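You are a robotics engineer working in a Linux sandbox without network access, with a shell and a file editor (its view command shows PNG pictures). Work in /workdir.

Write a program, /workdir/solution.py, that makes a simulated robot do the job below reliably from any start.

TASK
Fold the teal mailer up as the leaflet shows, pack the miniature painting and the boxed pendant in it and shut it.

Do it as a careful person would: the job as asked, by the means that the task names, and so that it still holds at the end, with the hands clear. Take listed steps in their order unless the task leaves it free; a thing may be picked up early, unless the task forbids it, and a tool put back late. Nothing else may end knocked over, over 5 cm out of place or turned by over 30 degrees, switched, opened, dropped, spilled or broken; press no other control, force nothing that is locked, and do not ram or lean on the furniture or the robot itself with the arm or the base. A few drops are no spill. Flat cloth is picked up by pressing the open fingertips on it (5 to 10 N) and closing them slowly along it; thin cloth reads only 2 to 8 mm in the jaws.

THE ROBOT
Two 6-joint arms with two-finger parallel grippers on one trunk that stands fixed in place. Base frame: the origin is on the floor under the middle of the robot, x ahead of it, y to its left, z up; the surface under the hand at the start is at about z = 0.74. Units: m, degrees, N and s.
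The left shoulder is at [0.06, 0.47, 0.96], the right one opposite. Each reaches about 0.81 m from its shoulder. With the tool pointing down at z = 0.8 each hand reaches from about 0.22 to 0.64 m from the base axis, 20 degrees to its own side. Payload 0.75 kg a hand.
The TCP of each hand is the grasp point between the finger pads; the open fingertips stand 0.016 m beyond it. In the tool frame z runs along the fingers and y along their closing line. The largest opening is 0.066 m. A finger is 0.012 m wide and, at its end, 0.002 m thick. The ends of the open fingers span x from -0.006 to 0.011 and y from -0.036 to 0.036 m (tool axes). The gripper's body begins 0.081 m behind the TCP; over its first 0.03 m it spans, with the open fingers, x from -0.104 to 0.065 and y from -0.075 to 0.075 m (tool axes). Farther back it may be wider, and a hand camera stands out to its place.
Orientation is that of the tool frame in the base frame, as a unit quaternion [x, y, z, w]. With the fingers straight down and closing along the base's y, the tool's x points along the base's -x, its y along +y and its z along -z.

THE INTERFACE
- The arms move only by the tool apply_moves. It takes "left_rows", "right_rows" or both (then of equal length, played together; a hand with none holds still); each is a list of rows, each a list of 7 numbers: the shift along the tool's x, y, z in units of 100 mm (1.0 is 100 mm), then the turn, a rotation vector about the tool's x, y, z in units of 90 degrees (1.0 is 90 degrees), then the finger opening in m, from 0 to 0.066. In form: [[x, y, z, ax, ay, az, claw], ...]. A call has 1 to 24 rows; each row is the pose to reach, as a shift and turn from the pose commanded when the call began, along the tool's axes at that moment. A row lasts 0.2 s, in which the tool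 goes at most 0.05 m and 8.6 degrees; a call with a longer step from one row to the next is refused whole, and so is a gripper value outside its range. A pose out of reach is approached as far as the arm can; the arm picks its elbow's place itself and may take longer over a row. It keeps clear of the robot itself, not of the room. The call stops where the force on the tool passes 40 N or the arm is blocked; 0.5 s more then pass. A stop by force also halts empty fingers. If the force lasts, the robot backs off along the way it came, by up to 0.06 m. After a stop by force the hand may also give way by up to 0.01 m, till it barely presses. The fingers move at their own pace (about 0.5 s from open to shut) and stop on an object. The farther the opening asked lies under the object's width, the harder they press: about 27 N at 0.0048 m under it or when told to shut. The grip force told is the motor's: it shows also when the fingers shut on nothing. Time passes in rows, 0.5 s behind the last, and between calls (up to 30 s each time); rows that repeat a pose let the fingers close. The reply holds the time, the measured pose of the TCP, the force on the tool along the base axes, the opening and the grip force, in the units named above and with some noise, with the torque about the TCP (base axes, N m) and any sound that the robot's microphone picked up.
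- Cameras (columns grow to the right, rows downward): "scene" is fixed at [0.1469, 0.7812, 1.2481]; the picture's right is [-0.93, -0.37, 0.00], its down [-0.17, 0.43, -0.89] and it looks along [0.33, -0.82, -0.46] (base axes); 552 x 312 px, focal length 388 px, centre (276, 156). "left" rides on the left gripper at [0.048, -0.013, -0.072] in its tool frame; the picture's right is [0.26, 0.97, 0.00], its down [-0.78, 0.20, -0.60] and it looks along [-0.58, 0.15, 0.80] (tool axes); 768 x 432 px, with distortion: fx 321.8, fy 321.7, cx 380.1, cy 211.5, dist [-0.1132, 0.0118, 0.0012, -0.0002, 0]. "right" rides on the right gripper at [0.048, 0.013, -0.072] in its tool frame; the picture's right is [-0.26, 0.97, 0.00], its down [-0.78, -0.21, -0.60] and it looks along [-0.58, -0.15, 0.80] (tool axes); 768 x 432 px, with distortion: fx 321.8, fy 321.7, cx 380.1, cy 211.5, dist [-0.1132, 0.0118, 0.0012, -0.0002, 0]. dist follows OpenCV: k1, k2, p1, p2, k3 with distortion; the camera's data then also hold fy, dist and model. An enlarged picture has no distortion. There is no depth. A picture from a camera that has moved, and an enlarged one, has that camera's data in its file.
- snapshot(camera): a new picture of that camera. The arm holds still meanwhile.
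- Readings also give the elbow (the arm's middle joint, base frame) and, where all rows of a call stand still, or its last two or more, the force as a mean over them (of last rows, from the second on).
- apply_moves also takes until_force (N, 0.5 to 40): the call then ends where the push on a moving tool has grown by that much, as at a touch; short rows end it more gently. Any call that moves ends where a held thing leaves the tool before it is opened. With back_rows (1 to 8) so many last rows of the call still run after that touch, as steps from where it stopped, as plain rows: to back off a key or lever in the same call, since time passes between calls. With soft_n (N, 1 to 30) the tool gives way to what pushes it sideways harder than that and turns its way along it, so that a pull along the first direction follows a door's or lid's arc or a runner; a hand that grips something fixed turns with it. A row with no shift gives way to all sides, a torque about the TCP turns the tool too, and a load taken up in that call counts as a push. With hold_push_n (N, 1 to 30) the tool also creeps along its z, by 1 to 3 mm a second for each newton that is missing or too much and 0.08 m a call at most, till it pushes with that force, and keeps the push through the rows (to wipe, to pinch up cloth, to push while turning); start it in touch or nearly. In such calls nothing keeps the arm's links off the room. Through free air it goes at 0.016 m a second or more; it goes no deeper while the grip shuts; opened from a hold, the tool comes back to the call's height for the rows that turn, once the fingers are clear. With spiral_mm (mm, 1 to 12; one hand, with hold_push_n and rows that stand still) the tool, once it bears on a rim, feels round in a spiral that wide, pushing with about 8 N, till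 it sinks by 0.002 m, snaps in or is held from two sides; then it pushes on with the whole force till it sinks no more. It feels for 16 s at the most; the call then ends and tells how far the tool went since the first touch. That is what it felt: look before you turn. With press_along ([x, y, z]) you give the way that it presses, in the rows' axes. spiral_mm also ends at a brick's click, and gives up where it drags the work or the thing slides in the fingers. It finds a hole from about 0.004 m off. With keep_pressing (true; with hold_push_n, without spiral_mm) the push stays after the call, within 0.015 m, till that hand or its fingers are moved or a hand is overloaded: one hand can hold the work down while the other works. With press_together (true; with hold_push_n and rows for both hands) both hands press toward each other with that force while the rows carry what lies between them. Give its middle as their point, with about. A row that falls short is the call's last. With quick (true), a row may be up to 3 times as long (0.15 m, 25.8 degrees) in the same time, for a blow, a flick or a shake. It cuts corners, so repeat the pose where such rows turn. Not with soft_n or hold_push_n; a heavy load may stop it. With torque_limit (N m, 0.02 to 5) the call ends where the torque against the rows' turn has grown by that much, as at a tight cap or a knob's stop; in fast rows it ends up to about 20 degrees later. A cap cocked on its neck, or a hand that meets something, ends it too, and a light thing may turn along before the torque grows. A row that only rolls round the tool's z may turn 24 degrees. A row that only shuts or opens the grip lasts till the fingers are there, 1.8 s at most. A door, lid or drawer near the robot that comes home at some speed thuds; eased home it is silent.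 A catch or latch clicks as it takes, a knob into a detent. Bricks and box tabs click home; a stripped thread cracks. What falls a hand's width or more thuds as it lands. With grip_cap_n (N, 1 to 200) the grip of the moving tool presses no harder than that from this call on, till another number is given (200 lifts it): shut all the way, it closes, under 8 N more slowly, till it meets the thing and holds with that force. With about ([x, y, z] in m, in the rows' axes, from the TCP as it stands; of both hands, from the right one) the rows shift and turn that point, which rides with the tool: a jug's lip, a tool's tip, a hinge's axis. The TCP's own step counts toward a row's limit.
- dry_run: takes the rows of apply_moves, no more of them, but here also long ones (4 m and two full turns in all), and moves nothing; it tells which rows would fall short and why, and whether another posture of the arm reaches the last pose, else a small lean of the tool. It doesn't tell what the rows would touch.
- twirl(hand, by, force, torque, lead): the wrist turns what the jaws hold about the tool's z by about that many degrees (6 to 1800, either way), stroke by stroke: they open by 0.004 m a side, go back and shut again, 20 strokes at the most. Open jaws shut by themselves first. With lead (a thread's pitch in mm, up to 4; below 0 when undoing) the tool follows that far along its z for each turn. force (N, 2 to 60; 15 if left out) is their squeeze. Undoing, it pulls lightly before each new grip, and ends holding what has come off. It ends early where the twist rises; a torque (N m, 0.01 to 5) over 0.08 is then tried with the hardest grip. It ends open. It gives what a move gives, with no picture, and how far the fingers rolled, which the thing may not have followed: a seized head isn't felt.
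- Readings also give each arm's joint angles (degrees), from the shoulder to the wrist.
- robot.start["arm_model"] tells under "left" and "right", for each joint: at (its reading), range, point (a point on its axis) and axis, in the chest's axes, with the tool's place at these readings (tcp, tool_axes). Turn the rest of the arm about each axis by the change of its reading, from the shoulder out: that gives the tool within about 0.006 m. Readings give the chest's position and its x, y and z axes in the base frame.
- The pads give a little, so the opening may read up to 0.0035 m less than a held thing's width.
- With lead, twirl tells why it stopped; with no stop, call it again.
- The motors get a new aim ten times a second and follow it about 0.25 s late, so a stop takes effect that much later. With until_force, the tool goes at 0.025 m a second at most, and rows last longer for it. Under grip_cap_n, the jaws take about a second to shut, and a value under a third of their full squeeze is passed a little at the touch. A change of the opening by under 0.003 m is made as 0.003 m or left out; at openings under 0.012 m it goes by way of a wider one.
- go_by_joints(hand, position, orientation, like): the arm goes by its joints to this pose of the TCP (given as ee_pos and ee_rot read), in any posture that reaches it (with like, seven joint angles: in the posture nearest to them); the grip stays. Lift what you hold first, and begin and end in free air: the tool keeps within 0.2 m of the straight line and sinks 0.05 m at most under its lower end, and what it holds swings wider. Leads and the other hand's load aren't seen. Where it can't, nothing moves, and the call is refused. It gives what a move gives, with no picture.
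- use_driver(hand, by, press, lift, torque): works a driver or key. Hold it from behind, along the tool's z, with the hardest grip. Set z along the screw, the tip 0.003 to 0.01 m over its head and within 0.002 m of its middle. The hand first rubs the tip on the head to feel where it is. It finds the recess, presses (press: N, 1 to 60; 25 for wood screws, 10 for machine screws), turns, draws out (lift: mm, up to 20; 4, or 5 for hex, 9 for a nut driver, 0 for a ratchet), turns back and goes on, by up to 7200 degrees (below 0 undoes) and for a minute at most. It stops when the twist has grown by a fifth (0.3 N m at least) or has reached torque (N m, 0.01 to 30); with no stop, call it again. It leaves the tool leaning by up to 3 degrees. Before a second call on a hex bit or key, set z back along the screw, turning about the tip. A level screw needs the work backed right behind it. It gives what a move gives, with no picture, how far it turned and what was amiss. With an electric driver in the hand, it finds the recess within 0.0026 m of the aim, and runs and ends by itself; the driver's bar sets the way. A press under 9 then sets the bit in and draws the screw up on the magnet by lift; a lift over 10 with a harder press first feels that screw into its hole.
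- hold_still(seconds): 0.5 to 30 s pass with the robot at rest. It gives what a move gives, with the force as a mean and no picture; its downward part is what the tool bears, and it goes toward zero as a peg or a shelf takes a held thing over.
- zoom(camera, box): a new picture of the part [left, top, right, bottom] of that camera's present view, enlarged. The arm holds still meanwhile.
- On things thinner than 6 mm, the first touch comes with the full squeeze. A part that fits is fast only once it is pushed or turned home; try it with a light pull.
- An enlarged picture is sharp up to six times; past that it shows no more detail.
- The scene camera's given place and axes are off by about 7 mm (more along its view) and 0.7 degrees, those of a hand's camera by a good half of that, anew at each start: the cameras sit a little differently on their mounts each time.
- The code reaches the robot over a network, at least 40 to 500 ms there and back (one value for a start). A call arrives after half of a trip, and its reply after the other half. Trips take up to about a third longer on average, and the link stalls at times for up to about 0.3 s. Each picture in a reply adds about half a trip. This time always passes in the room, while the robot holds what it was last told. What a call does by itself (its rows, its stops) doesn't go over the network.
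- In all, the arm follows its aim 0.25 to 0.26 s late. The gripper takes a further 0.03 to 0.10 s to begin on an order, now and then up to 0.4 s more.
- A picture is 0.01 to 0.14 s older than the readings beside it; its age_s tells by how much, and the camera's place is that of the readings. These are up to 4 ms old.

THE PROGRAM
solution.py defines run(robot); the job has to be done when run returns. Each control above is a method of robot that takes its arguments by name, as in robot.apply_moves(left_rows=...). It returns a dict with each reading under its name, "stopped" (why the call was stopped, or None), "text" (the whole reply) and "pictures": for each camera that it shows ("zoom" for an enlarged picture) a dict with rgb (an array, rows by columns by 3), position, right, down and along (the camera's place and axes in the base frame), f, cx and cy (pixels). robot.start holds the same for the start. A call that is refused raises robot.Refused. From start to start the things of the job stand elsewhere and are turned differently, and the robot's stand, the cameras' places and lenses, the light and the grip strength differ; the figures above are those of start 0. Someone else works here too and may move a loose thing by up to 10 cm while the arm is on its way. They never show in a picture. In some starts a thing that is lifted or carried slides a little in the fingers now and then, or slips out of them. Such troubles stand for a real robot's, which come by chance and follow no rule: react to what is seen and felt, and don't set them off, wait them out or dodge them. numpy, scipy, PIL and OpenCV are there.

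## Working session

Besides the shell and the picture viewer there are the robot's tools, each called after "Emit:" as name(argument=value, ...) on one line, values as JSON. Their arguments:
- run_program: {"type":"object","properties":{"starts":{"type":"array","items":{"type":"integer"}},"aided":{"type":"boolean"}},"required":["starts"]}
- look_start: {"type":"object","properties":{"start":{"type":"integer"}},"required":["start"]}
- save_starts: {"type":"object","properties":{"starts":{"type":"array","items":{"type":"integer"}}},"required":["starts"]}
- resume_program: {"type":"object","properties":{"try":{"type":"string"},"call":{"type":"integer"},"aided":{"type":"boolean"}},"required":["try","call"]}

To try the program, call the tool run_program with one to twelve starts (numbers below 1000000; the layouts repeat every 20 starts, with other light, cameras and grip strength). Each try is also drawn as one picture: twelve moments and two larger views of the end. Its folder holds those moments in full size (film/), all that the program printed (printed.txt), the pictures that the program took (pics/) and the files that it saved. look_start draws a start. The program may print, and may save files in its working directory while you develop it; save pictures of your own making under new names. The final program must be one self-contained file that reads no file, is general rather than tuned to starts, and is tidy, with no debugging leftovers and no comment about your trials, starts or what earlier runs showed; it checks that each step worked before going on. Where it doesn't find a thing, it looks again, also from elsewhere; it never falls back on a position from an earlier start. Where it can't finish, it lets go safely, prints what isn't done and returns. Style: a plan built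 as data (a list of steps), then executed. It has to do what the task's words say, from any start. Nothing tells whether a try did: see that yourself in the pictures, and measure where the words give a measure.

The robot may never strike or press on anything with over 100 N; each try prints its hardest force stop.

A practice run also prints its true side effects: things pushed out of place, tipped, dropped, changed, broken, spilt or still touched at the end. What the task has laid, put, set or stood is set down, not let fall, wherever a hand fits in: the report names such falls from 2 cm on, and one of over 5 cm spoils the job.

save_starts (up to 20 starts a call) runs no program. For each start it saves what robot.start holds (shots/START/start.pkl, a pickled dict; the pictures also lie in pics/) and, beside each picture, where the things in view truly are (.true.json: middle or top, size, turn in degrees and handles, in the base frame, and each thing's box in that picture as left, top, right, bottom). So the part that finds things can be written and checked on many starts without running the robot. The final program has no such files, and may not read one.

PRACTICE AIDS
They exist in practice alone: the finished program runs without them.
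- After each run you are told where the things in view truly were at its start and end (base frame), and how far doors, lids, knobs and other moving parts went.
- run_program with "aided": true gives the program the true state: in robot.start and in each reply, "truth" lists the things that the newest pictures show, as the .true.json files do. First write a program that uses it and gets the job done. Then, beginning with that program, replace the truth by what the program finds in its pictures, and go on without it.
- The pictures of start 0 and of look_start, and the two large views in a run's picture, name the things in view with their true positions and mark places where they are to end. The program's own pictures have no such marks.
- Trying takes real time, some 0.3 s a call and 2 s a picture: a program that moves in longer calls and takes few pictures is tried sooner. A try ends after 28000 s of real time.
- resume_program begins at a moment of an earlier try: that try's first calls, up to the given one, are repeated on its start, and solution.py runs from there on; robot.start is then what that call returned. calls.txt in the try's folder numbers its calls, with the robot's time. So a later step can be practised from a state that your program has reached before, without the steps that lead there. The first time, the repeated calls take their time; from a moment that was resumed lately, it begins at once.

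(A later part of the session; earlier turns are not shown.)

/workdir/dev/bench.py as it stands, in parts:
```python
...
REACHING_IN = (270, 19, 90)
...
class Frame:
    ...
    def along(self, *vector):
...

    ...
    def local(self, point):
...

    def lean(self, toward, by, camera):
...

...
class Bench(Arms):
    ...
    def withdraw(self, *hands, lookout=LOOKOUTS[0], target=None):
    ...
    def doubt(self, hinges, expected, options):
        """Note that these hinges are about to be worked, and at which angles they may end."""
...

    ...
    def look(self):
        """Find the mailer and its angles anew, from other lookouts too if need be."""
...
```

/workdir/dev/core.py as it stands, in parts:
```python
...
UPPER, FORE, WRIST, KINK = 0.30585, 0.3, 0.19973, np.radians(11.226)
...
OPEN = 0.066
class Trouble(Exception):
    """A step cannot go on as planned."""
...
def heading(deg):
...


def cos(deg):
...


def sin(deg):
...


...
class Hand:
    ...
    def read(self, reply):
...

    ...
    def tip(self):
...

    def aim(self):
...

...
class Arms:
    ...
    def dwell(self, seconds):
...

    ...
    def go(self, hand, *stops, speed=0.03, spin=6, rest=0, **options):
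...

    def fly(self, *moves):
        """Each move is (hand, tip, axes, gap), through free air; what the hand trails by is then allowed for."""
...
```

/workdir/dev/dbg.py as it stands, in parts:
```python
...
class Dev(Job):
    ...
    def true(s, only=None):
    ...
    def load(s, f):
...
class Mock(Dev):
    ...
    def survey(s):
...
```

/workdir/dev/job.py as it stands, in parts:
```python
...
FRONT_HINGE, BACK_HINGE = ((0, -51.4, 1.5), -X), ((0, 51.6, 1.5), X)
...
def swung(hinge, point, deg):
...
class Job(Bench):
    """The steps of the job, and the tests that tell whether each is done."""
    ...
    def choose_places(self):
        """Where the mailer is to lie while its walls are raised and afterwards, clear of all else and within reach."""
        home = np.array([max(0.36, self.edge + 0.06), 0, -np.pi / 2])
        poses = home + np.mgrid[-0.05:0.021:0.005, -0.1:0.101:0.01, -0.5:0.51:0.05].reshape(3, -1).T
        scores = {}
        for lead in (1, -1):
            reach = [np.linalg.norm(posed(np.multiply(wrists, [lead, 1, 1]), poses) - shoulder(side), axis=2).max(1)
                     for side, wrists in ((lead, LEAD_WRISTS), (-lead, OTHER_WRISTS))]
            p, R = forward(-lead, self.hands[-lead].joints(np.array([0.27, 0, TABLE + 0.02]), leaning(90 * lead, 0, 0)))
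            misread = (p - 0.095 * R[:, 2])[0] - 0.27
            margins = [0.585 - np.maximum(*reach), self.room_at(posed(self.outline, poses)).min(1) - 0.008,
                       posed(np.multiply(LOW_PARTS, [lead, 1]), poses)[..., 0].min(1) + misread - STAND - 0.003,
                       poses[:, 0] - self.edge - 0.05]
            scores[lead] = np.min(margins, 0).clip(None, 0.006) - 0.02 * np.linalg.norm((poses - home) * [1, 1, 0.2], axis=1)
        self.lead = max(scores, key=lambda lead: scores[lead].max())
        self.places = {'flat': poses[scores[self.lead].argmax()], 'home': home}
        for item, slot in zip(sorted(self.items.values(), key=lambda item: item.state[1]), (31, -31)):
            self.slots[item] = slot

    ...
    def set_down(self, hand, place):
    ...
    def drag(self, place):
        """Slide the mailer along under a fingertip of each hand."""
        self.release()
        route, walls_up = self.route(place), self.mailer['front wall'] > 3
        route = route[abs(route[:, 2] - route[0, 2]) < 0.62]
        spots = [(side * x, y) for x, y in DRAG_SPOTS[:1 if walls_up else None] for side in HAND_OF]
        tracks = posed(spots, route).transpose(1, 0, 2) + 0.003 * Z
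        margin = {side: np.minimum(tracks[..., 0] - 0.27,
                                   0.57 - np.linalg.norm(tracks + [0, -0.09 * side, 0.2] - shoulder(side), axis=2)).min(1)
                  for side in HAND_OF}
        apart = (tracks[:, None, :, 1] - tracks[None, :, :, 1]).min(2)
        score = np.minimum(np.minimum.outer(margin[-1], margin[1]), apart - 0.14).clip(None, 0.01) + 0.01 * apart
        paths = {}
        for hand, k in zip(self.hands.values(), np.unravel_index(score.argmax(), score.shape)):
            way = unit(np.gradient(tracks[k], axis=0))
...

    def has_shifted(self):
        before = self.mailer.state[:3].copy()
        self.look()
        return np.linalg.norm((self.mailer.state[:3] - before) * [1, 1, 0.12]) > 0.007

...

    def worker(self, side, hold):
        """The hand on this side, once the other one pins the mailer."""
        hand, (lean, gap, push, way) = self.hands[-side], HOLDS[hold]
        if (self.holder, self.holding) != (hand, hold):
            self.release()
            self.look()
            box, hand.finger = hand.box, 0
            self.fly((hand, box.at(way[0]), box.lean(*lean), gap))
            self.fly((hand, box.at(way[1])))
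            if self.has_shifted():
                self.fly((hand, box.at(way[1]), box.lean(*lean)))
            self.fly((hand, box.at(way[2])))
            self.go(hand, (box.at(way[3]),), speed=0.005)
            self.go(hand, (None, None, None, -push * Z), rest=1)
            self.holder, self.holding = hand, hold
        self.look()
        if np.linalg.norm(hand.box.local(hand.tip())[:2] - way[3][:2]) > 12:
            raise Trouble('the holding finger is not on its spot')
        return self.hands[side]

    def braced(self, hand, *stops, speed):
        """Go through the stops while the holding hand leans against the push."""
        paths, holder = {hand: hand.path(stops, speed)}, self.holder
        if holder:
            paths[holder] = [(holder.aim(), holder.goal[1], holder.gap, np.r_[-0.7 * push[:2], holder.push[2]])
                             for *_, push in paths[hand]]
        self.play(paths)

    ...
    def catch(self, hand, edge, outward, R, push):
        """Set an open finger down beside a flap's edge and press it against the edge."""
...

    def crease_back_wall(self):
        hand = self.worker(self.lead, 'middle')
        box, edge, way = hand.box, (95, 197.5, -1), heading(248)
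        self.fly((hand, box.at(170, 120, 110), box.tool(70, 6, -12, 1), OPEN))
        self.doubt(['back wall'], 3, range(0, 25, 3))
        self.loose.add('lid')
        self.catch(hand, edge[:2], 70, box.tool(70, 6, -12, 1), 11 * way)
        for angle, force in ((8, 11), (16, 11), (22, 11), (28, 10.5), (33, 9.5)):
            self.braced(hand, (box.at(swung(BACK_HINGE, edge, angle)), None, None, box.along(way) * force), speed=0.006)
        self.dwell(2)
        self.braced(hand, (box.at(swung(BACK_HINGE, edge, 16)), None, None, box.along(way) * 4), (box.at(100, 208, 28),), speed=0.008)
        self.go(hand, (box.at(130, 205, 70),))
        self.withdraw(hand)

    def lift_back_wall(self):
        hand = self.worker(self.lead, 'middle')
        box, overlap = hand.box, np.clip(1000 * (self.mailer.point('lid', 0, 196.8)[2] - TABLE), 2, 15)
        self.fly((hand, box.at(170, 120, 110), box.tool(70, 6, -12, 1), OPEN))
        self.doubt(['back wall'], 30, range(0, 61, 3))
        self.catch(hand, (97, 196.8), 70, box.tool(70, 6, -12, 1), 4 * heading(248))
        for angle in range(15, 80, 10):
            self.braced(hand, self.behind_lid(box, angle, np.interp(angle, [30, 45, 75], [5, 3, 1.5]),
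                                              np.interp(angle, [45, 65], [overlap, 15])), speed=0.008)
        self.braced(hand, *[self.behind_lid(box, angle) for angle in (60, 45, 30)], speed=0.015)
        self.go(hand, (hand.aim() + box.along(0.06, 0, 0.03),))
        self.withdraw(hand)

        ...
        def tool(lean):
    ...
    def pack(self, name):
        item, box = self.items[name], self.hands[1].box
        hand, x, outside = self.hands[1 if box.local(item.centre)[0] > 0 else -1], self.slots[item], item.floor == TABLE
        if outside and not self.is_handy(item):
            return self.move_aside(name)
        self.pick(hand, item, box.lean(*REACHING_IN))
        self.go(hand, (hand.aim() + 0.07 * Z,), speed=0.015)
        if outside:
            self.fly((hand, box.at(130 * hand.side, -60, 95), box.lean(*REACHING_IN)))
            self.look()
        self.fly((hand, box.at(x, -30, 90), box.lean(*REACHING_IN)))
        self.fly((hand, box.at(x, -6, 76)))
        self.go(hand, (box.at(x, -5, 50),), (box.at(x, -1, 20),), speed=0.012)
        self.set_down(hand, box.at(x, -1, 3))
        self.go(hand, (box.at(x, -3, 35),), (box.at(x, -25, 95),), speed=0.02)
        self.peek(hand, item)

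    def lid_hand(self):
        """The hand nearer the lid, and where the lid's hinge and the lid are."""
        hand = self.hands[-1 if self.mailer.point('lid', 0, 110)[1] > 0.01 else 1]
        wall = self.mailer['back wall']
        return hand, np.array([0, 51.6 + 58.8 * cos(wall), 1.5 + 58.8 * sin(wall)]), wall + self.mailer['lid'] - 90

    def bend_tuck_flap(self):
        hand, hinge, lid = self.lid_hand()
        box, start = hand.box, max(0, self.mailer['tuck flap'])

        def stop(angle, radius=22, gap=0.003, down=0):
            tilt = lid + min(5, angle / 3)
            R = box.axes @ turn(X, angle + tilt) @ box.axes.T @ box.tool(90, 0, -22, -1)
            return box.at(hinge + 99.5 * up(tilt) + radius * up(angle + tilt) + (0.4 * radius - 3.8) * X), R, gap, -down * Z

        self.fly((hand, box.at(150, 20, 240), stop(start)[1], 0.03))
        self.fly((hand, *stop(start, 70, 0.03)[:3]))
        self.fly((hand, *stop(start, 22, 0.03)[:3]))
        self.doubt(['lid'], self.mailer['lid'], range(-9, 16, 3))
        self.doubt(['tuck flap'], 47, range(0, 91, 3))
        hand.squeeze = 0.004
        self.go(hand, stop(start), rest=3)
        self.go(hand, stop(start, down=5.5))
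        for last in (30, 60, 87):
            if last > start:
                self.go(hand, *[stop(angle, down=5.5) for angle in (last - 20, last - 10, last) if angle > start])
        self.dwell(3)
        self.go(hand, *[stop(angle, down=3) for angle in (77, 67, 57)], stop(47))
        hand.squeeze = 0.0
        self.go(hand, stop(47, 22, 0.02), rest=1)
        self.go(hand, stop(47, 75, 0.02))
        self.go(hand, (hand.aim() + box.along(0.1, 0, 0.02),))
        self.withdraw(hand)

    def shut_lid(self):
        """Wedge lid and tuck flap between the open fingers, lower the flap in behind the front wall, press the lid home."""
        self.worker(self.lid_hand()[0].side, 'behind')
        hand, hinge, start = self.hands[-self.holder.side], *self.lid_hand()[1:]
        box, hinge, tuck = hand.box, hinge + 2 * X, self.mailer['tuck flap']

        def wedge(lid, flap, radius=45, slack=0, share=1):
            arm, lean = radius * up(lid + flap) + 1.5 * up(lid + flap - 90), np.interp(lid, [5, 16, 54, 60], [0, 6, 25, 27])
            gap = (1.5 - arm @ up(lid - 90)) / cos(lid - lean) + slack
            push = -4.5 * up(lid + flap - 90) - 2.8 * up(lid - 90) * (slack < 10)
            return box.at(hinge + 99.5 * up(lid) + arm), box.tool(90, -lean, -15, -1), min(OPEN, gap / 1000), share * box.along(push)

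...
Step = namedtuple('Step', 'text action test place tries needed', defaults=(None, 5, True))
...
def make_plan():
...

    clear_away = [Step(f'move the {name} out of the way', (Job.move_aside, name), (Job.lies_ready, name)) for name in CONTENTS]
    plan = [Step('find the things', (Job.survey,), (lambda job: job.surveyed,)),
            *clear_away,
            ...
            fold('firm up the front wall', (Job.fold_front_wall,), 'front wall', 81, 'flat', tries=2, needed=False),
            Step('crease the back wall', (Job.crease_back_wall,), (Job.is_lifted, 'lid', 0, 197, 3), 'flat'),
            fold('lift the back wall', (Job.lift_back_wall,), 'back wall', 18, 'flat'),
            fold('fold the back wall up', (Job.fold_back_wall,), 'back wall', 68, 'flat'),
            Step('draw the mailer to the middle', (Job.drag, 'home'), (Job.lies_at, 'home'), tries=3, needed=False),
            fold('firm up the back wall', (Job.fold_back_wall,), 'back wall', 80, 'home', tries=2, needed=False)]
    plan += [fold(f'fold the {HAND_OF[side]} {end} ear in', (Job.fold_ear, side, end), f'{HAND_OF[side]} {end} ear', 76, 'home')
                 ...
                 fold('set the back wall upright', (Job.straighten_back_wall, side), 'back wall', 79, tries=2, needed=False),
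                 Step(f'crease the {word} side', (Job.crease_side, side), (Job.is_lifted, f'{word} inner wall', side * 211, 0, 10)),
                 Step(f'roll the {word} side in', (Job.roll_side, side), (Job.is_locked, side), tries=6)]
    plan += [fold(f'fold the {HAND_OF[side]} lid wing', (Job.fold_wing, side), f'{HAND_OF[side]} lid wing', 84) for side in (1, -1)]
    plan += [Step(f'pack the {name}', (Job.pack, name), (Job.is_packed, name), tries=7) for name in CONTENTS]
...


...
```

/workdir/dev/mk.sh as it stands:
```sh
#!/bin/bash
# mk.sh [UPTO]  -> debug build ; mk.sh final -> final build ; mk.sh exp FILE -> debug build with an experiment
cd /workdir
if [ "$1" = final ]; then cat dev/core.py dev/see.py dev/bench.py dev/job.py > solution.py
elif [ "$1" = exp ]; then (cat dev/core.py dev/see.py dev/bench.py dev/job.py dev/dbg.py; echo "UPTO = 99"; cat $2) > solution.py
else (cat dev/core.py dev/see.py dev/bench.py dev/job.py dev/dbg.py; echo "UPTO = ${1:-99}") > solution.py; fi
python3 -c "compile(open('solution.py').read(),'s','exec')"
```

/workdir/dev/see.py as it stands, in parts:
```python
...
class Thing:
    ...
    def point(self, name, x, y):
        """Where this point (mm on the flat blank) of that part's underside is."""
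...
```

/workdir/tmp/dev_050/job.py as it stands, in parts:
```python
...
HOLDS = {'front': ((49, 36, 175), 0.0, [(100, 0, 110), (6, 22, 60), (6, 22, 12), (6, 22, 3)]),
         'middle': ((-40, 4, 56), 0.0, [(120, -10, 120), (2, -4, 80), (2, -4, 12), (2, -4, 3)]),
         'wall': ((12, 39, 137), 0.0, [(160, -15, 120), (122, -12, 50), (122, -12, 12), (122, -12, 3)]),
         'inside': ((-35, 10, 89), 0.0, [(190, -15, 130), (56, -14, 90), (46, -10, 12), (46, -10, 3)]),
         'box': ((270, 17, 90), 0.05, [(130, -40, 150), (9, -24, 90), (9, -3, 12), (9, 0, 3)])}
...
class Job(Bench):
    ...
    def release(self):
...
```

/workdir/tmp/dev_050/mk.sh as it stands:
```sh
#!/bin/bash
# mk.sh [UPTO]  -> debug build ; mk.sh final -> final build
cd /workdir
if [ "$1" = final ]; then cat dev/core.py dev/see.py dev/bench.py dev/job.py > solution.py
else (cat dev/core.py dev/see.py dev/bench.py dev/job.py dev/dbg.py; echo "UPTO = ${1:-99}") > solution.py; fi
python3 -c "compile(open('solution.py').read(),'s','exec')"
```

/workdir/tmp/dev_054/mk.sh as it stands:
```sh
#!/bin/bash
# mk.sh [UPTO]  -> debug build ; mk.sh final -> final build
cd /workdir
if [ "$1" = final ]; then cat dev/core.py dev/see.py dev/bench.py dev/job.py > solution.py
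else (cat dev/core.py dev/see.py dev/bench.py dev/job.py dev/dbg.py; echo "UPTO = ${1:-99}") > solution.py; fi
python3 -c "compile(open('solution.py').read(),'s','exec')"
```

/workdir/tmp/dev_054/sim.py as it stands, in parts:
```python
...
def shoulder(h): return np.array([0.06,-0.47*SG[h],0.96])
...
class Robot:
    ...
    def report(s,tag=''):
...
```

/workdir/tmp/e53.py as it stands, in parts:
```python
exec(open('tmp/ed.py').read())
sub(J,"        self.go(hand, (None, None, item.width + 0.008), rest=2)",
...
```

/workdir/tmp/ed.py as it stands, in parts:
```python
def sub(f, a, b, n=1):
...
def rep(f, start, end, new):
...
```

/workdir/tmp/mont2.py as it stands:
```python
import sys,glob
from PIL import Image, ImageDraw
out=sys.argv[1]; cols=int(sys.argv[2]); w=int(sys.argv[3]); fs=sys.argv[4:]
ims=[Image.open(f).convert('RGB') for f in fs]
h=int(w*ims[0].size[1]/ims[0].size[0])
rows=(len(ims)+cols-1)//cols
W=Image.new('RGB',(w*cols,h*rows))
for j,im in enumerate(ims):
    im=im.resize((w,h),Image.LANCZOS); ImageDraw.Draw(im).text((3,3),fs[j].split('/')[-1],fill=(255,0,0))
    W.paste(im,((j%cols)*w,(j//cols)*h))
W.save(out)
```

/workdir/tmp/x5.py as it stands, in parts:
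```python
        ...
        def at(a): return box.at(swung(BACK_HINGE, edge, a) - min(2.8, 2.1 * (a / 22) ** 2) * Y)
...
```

View /workdir/tmp/m.png

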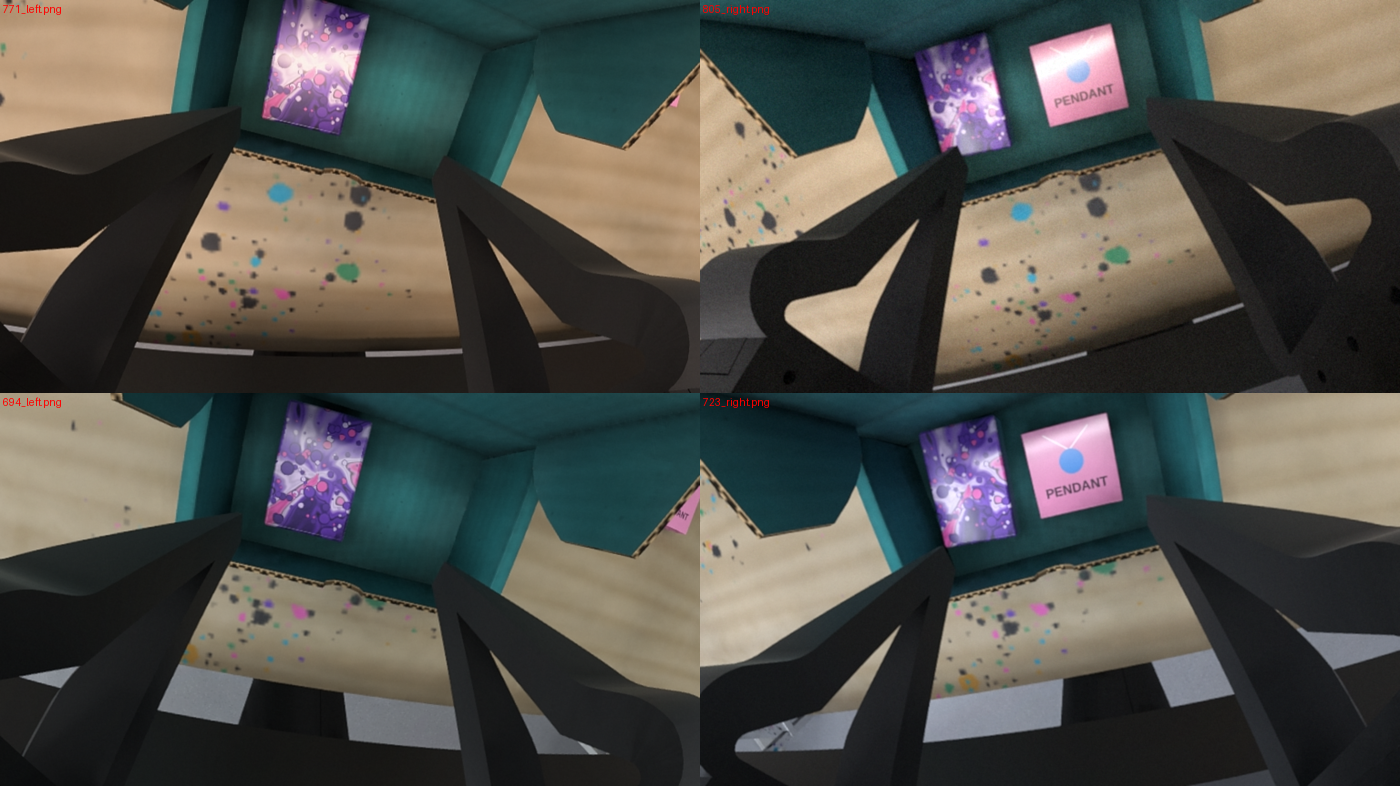

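```bash
cd /workdir && cp -r dev tmp/dev_063 && cat > tmp/p1.py <<'E'
exec(open('tmp/ed.py').read())
rep(J,'    def crease_back_wall','    def lift_back_wall','''    def crease_back_wall(self):
        hand = self.worker(self.lead, 'middle')
        box, edge, way = hand.box, (95, 197.5, -1), heading(248)

        def stop(angle, force):
            sag = min(2.8, 2.1 * (angle / 22) ** 2)     # the lid bows at its hinge
            return box.at(swung(BACK_HINGE, edge, angle) - sag * Y), None, None, box.along(way) * force

        self.fly((hand, box.at(170, 120, 110), box.tool(70, 6, -12, 1), OPEN))
        self.doubt(['back wall'], 3, range(0, 25, 3))
        self.loose.add('lid')
        self.catch(hand, edge[:2], 70, box.tool(70, 6, -12, 1), 8 * way)
        for angle in (8, 16, 22, 28):
            self.braced(hand, stop(angle, 8), speed=0.006)
        for angle, force in ((32, 7), (16, 4)):
            self.dwell(2)
            self.braced(hand, stop(angle, force), speed=0.006)
        self.braced(hand, (box.at(100, 208, 28),), speed=0.008)
        self.go(hand, (box.at(130, 205, 70),))
        self.withdraw(hand)

''')
sub(J,"""Step('crease the back wall', (Job.crease_back_wall,), (Job.is_lifted, 'lid', 0, 197, 3), 'flat'),""",
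"""Step('crease the back wall', (Job.crease_back_wall,), (Job.is_lifted, 'lid', 0, 197, 3), 'flat', needed=False),""")
# holder
rep(J,'    def worker','    def braced','''    def worker(self, side, hold):
        """The hand on this side, once the other one pins the mailer."""
        hand, (lean, gap, push, way) = self.hands[-side], HOLDS[hold]

        def is_within(mm):
            self.look()
            return np.linalg.norm(hand.box.local(hand.tip())[:2] - way[3][:2]) < mm

        if (self.holder, self.holding) != (hand, hold) or not is_within(12 if push else 4):
            self.release()
            self.look()
            box, hand.finger = hand.box, 0
            self.fly((hand, box.at(way[0]), box.lean(*lean), gap))
            self.fly((hand, box.at(way[1])))
            if self.has_shifted():
                self.fly((hand, box.at(way[1]), box.lean(*lean)))
            self.fly((hand, box.at(way[2])))
            self.go(hand, (box.at(way[3]),), speed=0.005)
            self.go(hand, (None, None, None, -push * Z), rest=1)
            self.holder, self.holding = hand, hold
        if not is_within(12):
            raise Trouble('the holding finger is not on its spot')
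        return self.hands[side]

''')
rep(J,'    def lid_hand','    def bend_tuck_flap','''    def lid_worker(self):
        """The hand nearer the lid, once the other one backs the mailer; and where the lid's hinge and the lid are."""
        hand = self.worker(-1 if self.mailer.point('lid', 0, 110)[1] > 0.01 else 1, 'behind')
        wall = self.mailer['back wall']
        return hand, np.array([0, 51.6 + 58.8 * cos(wall), 1.5 + 58.8 * sin(wall)]), wall + self.mailer['lid'] - 90

''')
sub(J,"hand, hinge, lid = self.lid_hand()","hand, hinge, lid = self.lid_worker()")
sub(J,"""        self.worker(self.lid_hand()[0].side, 'behind')
        hand, hinge, start = self.hands[-self.holder.side], *self.lid_hand()[1:]
""","""        hand, hinge, start = self.lid_worker()
""")
# slide
sub(J,'''        self.release()
        route, walls_up = self.route(place), self.mailer['front wall'] > 3
''','''        self.release()
        route, walls_up = self.route(place), self.mailer['front wall'] > 3
        if max(self.mailer['left outer wall'], self.mailer['right outer wall']) > 15:
            return self.tow(route)
''')
sub(J,'''    def has_shifted(self):''','''    def tow(self, route):
        """Pinch the front wall and draw the mailer along by it."""
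        hand, slope = self.hands[-1 if self.mailer.point('base', 0, -51)[1] > 0 else 1], self.mailer['front wall']
        box, hand.finger = hand.box, 0

        def stop(height, gap=0.003):
            return box.at(swung(FRONT_HINGE, (25, -51.4 - 42 - height, 1.5), slope)), box.tool(270, 90 - slope, 10, -1), gap

        self.fly((hand, box.at(130, -60, 130), *stop(0, 0.03)[1:]))
        self.fly((hand, *stop(45, 0.03)))
        if self.has_shifted():
            raise Trouble('the mailer has been moved')
        self.go(hand, stop(0, 0.03), speed=0.012)
        hand.squeeze = 0.004
        self.go(hand, stop(0), rest=3)
        stops = []
        for pose in route[::2]:
            self.mailer.state[:3] = pose
            stops.append(stop(4))
        self.go(hand, *stops, stop(0.5), speed=0.008, rest=1)
        hand.squeeze = 0.0
        self.go(hand, stop(0.5, 0.03), rest=1)
        self.go(hand, stop(45, 0.03), (box.at(130, -60, 130),), speed=0.02)
        self.withdraw(hand)

    def has_shifted(self):''')
sub(J,"""side * 211, 0, 10)),
                 Step(f'roll the {word} side in', (Job.roll_side, side), (Job.is_locked, side), tries=6)]
""","""side * 211, 0, 10), 'home'),
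                 Step(f'roll the {word} side in', (Job.roll_side, side), (Job.is_locked, side), 'home', tries=6)]
    plan.append(centre)
""")
sub(J,"""            Step('draw the mailer to the middle', (Job.drag, 'home'), (Job.lies_at, 'home'), tries=3, needed=False),
""","""            centre,
""")
sub(J,"""    plan = [Step('find the things'""","""    centre = Step('draw the mailer to the middle', (Job.drag, 'home'), (Job.lies_at, 'home'), tries=3, needed=False)
    plan = [Step('find the things'""")
# pack
sub(J,"(31, -31)","(35, -35)")
sub(J,"""        self.fly((hand, box.at(x, -30, 90), box.lean(*REACHING_IN)))
        self.fly((hand, box.at(x, -6, 76)))
        self.go(hand, (box.at(x, -5, 50),), (box.at(x, -1, 20),), speed=0.012)
        self.set_down(hand, box.at(x, -1, 3))
""","""        self.fly((hand, box.at(x, -30, 93), box.tool(0, -8 * np.sign(x), -REACHING_IN[1], 1)))    # leaning off the side wall
        self.fly((hand, box.at(x, -6, 79)))
        self.go(hand, (box.at(x, -5, 50),), (box.at(x, -1, 23),), speed=0.012)
        self.set_down(hand, box.at(x, -1, 6.5))
""")
E
python3 tmp/p1.py && dev/mk.sh && cat dev/loc.py tmp/A.txt; grep -n "slots" dev/job.py
```

```text
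import sys,os,time; sys.path.insert(0,'/workdir/dev'); import sim, numpy as np
os.makedirs('/workdir/tmp/loc',exist_ok=True); os.chdir('/workdir/tmp/loc')
import types; mod=sys.modules['sol']=types.ModuleType('sol'); G=mod.__dict__; exec(open('/workdir/solution.py').read(),G)
kw=eval(f'dict({sys.argv[1]})') if len(sys.argv)>1 else dict(pose=(.35,-.008,-108))
r=sim.Robot(dq=G.get('DQ6'),**kw); t=time.time()
try: G['run'](r)
finally: r.save(); print('sim',round(r.d.time),'real',round(time.time()-t))
'front wall':89,'back wall':90,'left front ear':89,'right front ear':89,'left back ear':89,'right back ear':89,'left outer wall':90,'right outer wall':90,'left wall top':90,'right wall top':90,'left inner wall':89,'right inner wall':89,'left lid wing':95,'right lid wing':95
52:        self.places, self.slots, self.clicks_before = {}, {}, {}
106:            self.slots[item] = slot
610:        return item.floor > TABLE and (abs(self.hands[1].box.local(item.centre)[0] - self.slots[item]) < 12
615:        hand, x, outside = self.hands[1 if box.local(item.centre)[0] > 0 else -1], self.slots[item], item.floor == TABLE
```

```bash
cd /workdir && W="'front wall':89,'back wall':90,'left front ear':89,'right front ear':89,'left back ear':89,'right back ear':89,'left outer wall':90,'right outer wall':90,'left wall top':90,'right wall top':90,'left inner wall':89,'right inner wall':89"; for p in ".385,-.018,-99" ".33,.05,-70"; do FROM=26 TO=27 timeout 280 python3 dev/loc.py "pose=($p),angles={$W}" 2>&1 | cut -c1-330 | tail -6; done; awk '/ACT/{p=1} p' tmp/loc/log.txt | cut -c1-150 | head -20
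```

```text
1 find the things True x1 [385 -18 -99] bw=90 fw=89 lbe=90 lfe=90 liw=89 low=90 lwt=90 rbe=90 rfe=90 riw=89 row=90 rwt=90
     touch [] near [] 
27 draw the mailer to the middle True x1 [357 2 -90] bw=90 fw=89 lbe=90 lfe=90 liw=89 low=90 lwt=90 rbe=90 rfe=90 riw=89 row=90 rwt=90
     touch ['r:front wall'] near [] 
step 27, 35 s, real 2 s; 
sim 35 real 2
1 find the things True x1 [330 50 -70] bw=90 fw=89 lbe=90 lfe=90 liw=89 low=90 lwt=90 rbe=90 rfe=90 riw=89 row=90 rwt=90
     touch [] near [] 
27 draw the mailer to the middle True x1 [362 -4 -89] bw=90 fw=89 lbe=90 lfe=90 liw=89 low=90 lwt=90 rbe=90 rfe=90 riw=89 row=90 rwt=90
     touch ['l:front wall'] near [] {'l q5': 172.78}
step 27, 36 s, real 2 s; 
sim 36 real 2
   0     0 ACT find the things
   2     6   mv  l [144.  42. 170.] e[ 0.2 -0.3 -1.3] g66 r [232. -95. 170.] e[-0.1 -0.3 -1.3] g66 [330 50 -70] bw=90 fw=89 lbe=90 lfe=90 liw=89 low=9
   2     6 PLACES 1 0.2 {'flat': array([355.,   0., -90.]), 'home': array([360.,   0., -90.])}
   2     6 STEP 1 find the things True x1 [330 50 -70] bw=90 fw=89 lbe=90 lfe=90 liw=89 low=90 lwt=90 rbe=90 rfe=90 riw=89 row=90 rwt=90
   2     6 ACT draw the mailer to the middle
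   4    17   mv  l [130. -60. 130.] e[-1.8  0.3  2.7] g30 [330 50 -70] 
   5    18   mv  l [ 25. -53.  88.] e[ 1.4 -0.1 -2.1] g30 [330 50 -70] 
   6    19   mv  l [ 25. -52.  43.] e[ 0.6 -0.6 -1. ] g30 [330 50 -70] 
   7    20   mv  l [ 25. -52.  43.] e[ 1.6 -0.5 -3.2] g1 [330 50 -70 TILT 2] 
   8    23   mv  l [ 25. -52.  44.] e[ 0.5  1.4 -2.8] g1 [362 -4 -90 TILT 8] 
   9    24   mv  l [ 25. -52.  44.] e[ 0.5  1.4 -2.8] g30 [362 -4 -89] 
  10    26   mv  l [130. -60. 130.] e[ 0.4  0.7 -0.3] g30 [362 -4 -89] 
  12    36   mv  l [200. -40. 170.] e[ 0.8  0.1 -1.3] g66 [362 -4 -89] 
  12    36 STEP 27 draw the mailer to the middle True x1 [362 -4 -89] bw=90 fw=89 lbe=90 lfe=90 liw=89 low=90 lwt=90 rbe=90 rfe=90 riw=89 row=90 rwt=9
```

```bash
cd /workdir && FROM=29 TO=33 timeout 560 python3 dev/loc.py "pose=(.36,0,-90),items=((.44,.26,-90),(.44,-.26,-90)),angles={$(cat tmp/A.txt)}" 2>&1 | cut -c1-400 | tail -14
```

```text
1 {'flat': array([355.,   0., -90.]), 'home': array([360.,   0., -90.])}
1 find the things True x1 [360 -0 -90] bw=90 fw=89 lbe=90 lfe=90 liw=89 llw=95 low=90 lwt=90 rbe=90 rfe=90 riw=89 rlw=95 row=90 rwt=90
     touch [] near [] 
30 pack the miniature painting True x1 [360 0 -90] bw=90 fw=89 lbe=90 lfe=90 liw=89 llw=96 low=90 lwt=90 rbe=90 rfe=90 riw=89 rlw=95 row=90 rwt=90
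     touch ['l:miniature painting', 'l:front wall'] near ['left rail|left lid wing 14', 'left cam|left lid wing 16', 'left cam|lid 18', 'left cam|tuck flap 19'] 
31 pack the boxed pendant True x1 [360 0 -90] bw=90 fw=89 lbe=90 lfe=90 liw=89 llw=95 low=90 lwt=90 rbe=90 rfe=90 riw=89 rlw=95 row=90 rwt=90
     touch ['r:boxed pendant', 'r:front wall'] near ['right rail|right lid wing 13', 'right cam|right lid wing 17', 'right cam|lid 17', 'right cam|tuck flap 18'] 
32 bend the tuck flap True x1 [365 9 -87] bw=92 fw=89 lbe=90 lfe=90 liw=89 llw=95 low=89 lwt=88 l=6 rbe=90 rfe=90 riw=89 rlw=95 row=89 rwt=88 tf=36
     touch ['r:tuck flap', 'l:back wall', 'r:lid'] near ['left rail|tuck flap -0', 'left rail|lid 2', 'left rail|left lid wing 11', 'left d405|left lid wing 11', 'left d405|lid 12'] 
33 shut the lid False x5 [333 4 -84] bw=92 fw=84 lbe=90 lfe=89 liw=89 llw=95 low=89 lwt=87 l=42 rbe=90 rfe=90 riw=89 rlw=95 row=89 rwt=87 tf=61
     touch ['l:back wall', 'l:tuck flap', 'r:back wall', 'l:lid'] near ['right rail|lid 11', 'right rail|tuck flap 11', 'left d405|left lid wing 11', 'left rail|lid 12', 'left d405|lid 12'] 
step 33, 391 s, real 58 s; shut the lid: the left hand is held up | shut the lid x5 False
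sim 391 real 58
```

```bash
cd /workdir && grep -n "near" dev/sim.py | head; awk '/ACT bend/{p=1} /STEP 32/{exit} p' tmp/loc/log.txt | cut -c1-150 | head -30
```

```text
74:        s.qa=np.array([m.joint(k).qposadr[0] for k in PAN]); s.near={}; s.frames=[]; s.latched=set(); s.lim={}
102:                if x<.0199 and x!=0: k=s.names[i]+'|'+s.names[j]; s.near[k]=min(s.near.get(k,1),x)
106:            if 'finger' in a and 'finger' not in b: s.near['~'+a.split()[0][0]+':'+b]=0
108:        n=sorted((v,k) for k,v in s.near.items() if k[0]!='~')
109:        print('   ',tag,'touch',[k[1:] for k in s.near if k[0]=='~'],'near',[f'{k} {v*1000:.0f}' for v,k in n[:5]],{k:round(v,2) for k,v in s.lim.items()} or ''); s.near={}; s.lim={}
  36    66 ACT bend the tuck flap
  38    75   mv  l [170.  70. 100.] e[-0.4 -0.  -0.6] g-1 [360 0 -90] 
  39    76   mv  l [100.  85.  55.] e[-1.6 -1.8 -0.4] g-1 [360 0 -90] 
  40    77   mv  l [ 8. 70. 45.] e[-0.8 -1.1  0.1] g-1 [360 0 -90] 
  41    78   mv  l [ 8. 56. 45.] e[0.8 3.  4. ] g-1 [360 0 -90] 
  42    79   mv  l [ 8. 56. 45.] e[0.8 3.  4. ] g-1 [360 0 -90] 
  43    82   mv  r [150.  20. 240.] e[-0.8 -0.8  1.6] g30 [360 0 -90] 
  44    83   mv  r [ 24.  44. 230.] e[-0.8 -0.7 -1.8] g30 [360 0 -90] 
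  45    84   mv  r [  5.  46. 182.] e[ 1.1  0.1 -2.7] g30 [360 0 -90] 
  46    85   mv  r [  5.  46. 182.] e[-0.5 -0.7 -2.2] g2 [360 2 -90 TILT 1] 
  47    86   mv  r [  5.  46. 182.] e[-0.1 -1.5 -6.6] g0 f[ 0.  0. -6.] [359 1 -90] 
  48    88   mv  r [  5.  25. 177.] e[-0.1 -5.6 -5.3] g1 f[ 0.  0. -6.] m[-34.  -9.   9.] b[35. -7. 10.] [373 1 -90 TILT 9] lwt=87 l=8 rwt=87 tf=16
  49    89   mv  r [  5.  18. 168.] e[ 0.5 -3.3 -6.7] g1 f[ 0.  0. -6.] m[-50.  -9.   9.] b[ 36. -20.   9.] [371 3 -89 TILT 5] l=16 tf=43
  50    91   mv  r [  5.  16. 157.] e[-0.9 -2.3 -5.3] g-0 f[ 0.  0. -6.] m[-43. -10.  10.] b[ 52. -20.  13.] [368 3 -85 TILT 1] l=21 riw=91 tf=69
  52    96   mv  r [  5.  20. 172.] e[0.4 1.7 3.9] g2 m[-48.  -9.  12.] b[ 47. -21.   5.] [369 10 -86 TILT 9] l=6 riw=89 tf=38
  53    97   mv  r [  5.  20. 172.] e[0.4 1.7 3.9] g20 m[-49.  -8.  10.] b[ 46. -19.  10.] [365 9 -87] tf=36
  54    97   mv  r [ 26. -23. 203.] e[-0.5 -0.4  2.6] g20 [365 9 -87] 
  55    99   mv  r [126. -23. 223.] e[0.7 1.2 0.7] g20 [365 9 -87] 
  57   105   mv  r [200. -39. 170.] e[0.2 0.8 0.5] g66 [365 9 -87] 
```

```bash
cd /workdir && cat > tmp/x6.py <<'E'
def experiment(job):
    job.survey(); R = job.robot.r; R.report('survey')
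    play = job.play
    def spy(paths, **k):
        play(paths, **k); h = list(paths)[0]; R.report(str(h.box.local(h.aim()).round()))
    job.play = spy
    job.lid_worker(); job.release()
E
dev/mk.sh exp tmp/x6.py; python3 dev/loc.py "pose=(.36,0,-90),items=((.44,.26,-90),(.44,-.26,-90)),angles={$(cat tmp/A.txt)}" 2>&1 | cut -c1-300
```

```text
1 {'flat': array([355.,   0., -90.]), 'home': array([360.,   0., -90.])}
    survey touch [] near [] 
    [170.  70. 100.] touch [] near [] 
    [100.  85.  55.] touch [] near [] 
    [ 8. 70. 45.] touch [] near ['left rail|tuck flap 7', 'left rail|lid 8', 'left rail|left lid wing 17'] 
    [ 8. 56. 45.] touch [] near ['left rail|tuck flap -0', 'left rail|lid 2', 'left rail|left lid wing 11', 'left d405|left lid wing 18', 'left d405|lid 19'] 
    [ 8. 56. 45.] touch [] near ['left rail|tuck flap -0', 'left rail|lid 2', 'left rail|left lid wing 11', 'left d405|left lid wing 18', 'left d405|lid 19'] 
    [170.  70. 100.] touch [] near ['left rail|tuck flap -0', 'left rail|lid 2', 'left rail|left lid wing 11', 'left d405|left lid wing 18', 'left d405|lid 19'] 
    [200. -40. 170.] touch [] near [] 
sim 31 real 2
```

```bash
cd /workdir && cat > tmp/x6.py <<'E'
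def experiment(job):
    job.survey(); R = job.robot.r
    for lean in [(30,55,120),(30,55,105),(30,55,135),(30,55,150),(30,62,120),(30,62,135),(25,62,135),(30,48,135),(25,55,150),(20,62,150)]:
        HOLDS['behind'] = (lean, *HOLDS['behind'][1:]); R.near = {}
        h = job.lid_worker()[0]; o = job.holder; w = o.goal[0] - WRIST * o.goal[1][:, 2]; d = np.linalg.norm(w - shoulder(o.side)); job.release(); R.report(f'{lean} {d:.3f}')
E
dev/mk.sh exp tmp/x6.py; python3 dev/loc.py "pose=(.36,0,-90),items=((.44,.26,-90),(.44,-.26,-90)),angles={$(cat tmp/A.txt)}" 2>&1 | cut -c1-260; sed -n 20,60p dev/sim.py | grep -n -iE "rail|d405|cam" | cut -c1-260
```

```text
1 {'flat': array([355.,   0., -90.]), 'home': array([360.,   0., -90.])}
    (30, 55, 120) 0.541 touch [] near ['left rail|tuck flap -0', 'left rail|lid 2', 'left rail|left lid wing 11', 'left d405|left lid wing 18', 'left d405|lid 19'] 
    (30, 55, 105) 0.541 touch [] near ['left d405|left lid wing 9', 'left d405|lid 11', 'left rail|tuck flap 12', 'left rail|lid 13', 'left rail|left lid wing 17'] {'l q5': 172.05}
sim 70 real 4
Traceback (most recent call last):
  File "/workdir/dev/loc.py", line 6, in <module>
    try: G['run'](r)
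         ~~~~~~~~^^^
  File "<string>", line 1779, in run
  File "<string>", line 1802, in experiment
  File "<string>", line 1498, in lid_worker
  File "<string>", line 1139, in worker
sol.Trouble: the holding finger is not on its spot
```

```bash
cd /workdir && sed -i 's/for lean in .*/for lean in [(30,55,108),(30,55,111),(33,55,111),(30,62,108),(33,62,111),(35,50,112),(36,55,114)]:/' tmp/x6.py; dev/mk.sh exp tmp/x6.py; python3 dev/loc.py "pose=(.36,0,-90),items=((.44,.26,-90),(.44,-.26,-90)),angles={$(cat tmp/A.txt)}" 2>&1 | cut -c1-260; python3 - <<'E'
import pickle
S=pickle.load(open('/workdir/shots/0/start.pkl','rb'))
print([j['range'] for j in S['arm_model']['left']['joints']] if 'joints' in S['arm_model']['left'] else S['arm_model']['left'])
E
grep -n "lim\[" dev/sim.py | cut -c1-250
```

```text
1 {'flat': array([355.,   0., -90.]), 'home': array([360.,   0., -90.])}
    (30, 55, 108) 0.541 touch [] near ['left rail|tuck flap 9', 'left rail|lid 10', 'left d405|left lid wing 11', 'left d405|lid 12', 'left rail|left lid wing 16'] {'l q5': 169.12}
    (30, 55, 111) 0.541 touch ['l:back wall'] near ['left rail|tuck flap 5', 'left rail|lid 6', 'left d405|left lid wing 12', 'left d405|lid 13', 'left rail|left lid wing 13'] 
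    (33, 55, 111) 0.550 touch [] near ['left rail|tuck flap 10', 'left rail|lid 11', 'left d405|left lid wing 12', 'left d405|lid 14', 'left rail|left lid wing 18'] {'l q5': 169.79}
    (30, 62, 108) 0.543 touch [] near ['left rail|tuck flap 15', 'left rail|lid 15', 'left rail|left lid wing 19'] 
    (33, 62, 111) 0.553 touch [] near ['left rail|tuck flap 18', 'left rail|lid 19'] 
    (35, 50, 112) 0.555 touch [] near ['left d405|left lid wing 6', 'left d405|lid 7', 'left rail|tuck flap 7', 'left rail|lid 10', 'left rail|left lid wing 19'] {'l q5': 174.11}
    (36, 55, 114) 0.560 touch [] near ['left rail|tuck flap 12', 'left rail|lid 14', 'left d405|left lid wing 15', 'left d405|lid 16'] {'l q5': 170.54}
sim 187 real 8
{'at': [53.32, 22.85, 0.0, 67.66, -0.02, 90.46, 53.02], 'range': [[-175.0, 175.0], [-104.0, 70.0], [0.0, 0.0], [2.0, 178.0], [-175.0, 175.0], [-105.0, 126.0], [-175.0, 175.0]], 'point': [[0.06, 0.47, -0.048], [0.06, 0.47, 0.0], [0.06, 0.47, 0.0], [0.1624, 0.3326, 0.2533], [0.2818, 0.1722, 0.2516], [0.3416, 0.092, 0.2507], [0.3406, 0.0935, 0.146]], 'axis': [[0.0, 0.0, -1.0], [0.8019, 0.5974, 0.0], [0.0, 0.0, 0.0], [0.8019, 0.5974, 0.0], [-0.5974, 0.8019, 0.0089], [0.8019, 0.5974, 0.0003], [0.0098, -0.0137, 0.9999]], 'slides': [False, False, False, False, False, False, False], 'tcp': [0.3397, 0.0948, 0.051], 'tool_axes': [[-1.0, 0.0044, 0.0091], [0.0045, 0.9999, 0.0137], [-0.009, 0.0137, -0.9999]]}
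137:                    if bad: s.lim[h[0]+' '+n]=max(s.lim.get(h[0]+' '+n,-999),float(v))
```

```bash
cd /workdir && python3 - <<'E'
import json,glob
for s in range(20):
    for f in glob.glob(f'shots/{s}/pics/*scene*.true.json'):
        T=json.load(open(f)); T=T if isinstance(T,list) else T.get('things',T)
        print(s,[(t['name'],[round(v,3) for v in t.get('centre',t.get('top',[]))],t.get('size'),t.get('yaw')) for t in T if 'mailer' not in t['name'] and 'paint' not in t['name'] and 'pendant' not in t['name']])
E
ls runs/054_start30/film runs/054_start22/film; python3 tmp/mont2.py tmp/m.png 2 800 runs/054_start30/room.png runs/054_start22/room.png $(ls runs/054_start30/film/* | tail -1) $(ls runs/054_start22/film/* | tail -1)
```

```text
0 []
1 []
2 []
3 []
4 []
5 []
6 []
7 []
8 []
9 []
10 []
11 []
12 []
13 []
14 []
15 []
16 []
17 []
18 []
19 []
runs/054_start22/film:
00_0s.png
01_52s.png
02_109s.png
03_179s.png
04_285s.png
05_449s.png
06_626s.png
07_817s.png
08_1017s.png
09_1251s.png
10_1545s.png
11_1842s.png

runs/054_start30/film:
00_0s.png
01_42s.png
02_93s.png
03_140s.png
04_197s.png
05_318s.png
06_457s.png
07_696s.png
08_819s.png
09_957s.png
10_1177s.png
11_1364s.png
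```

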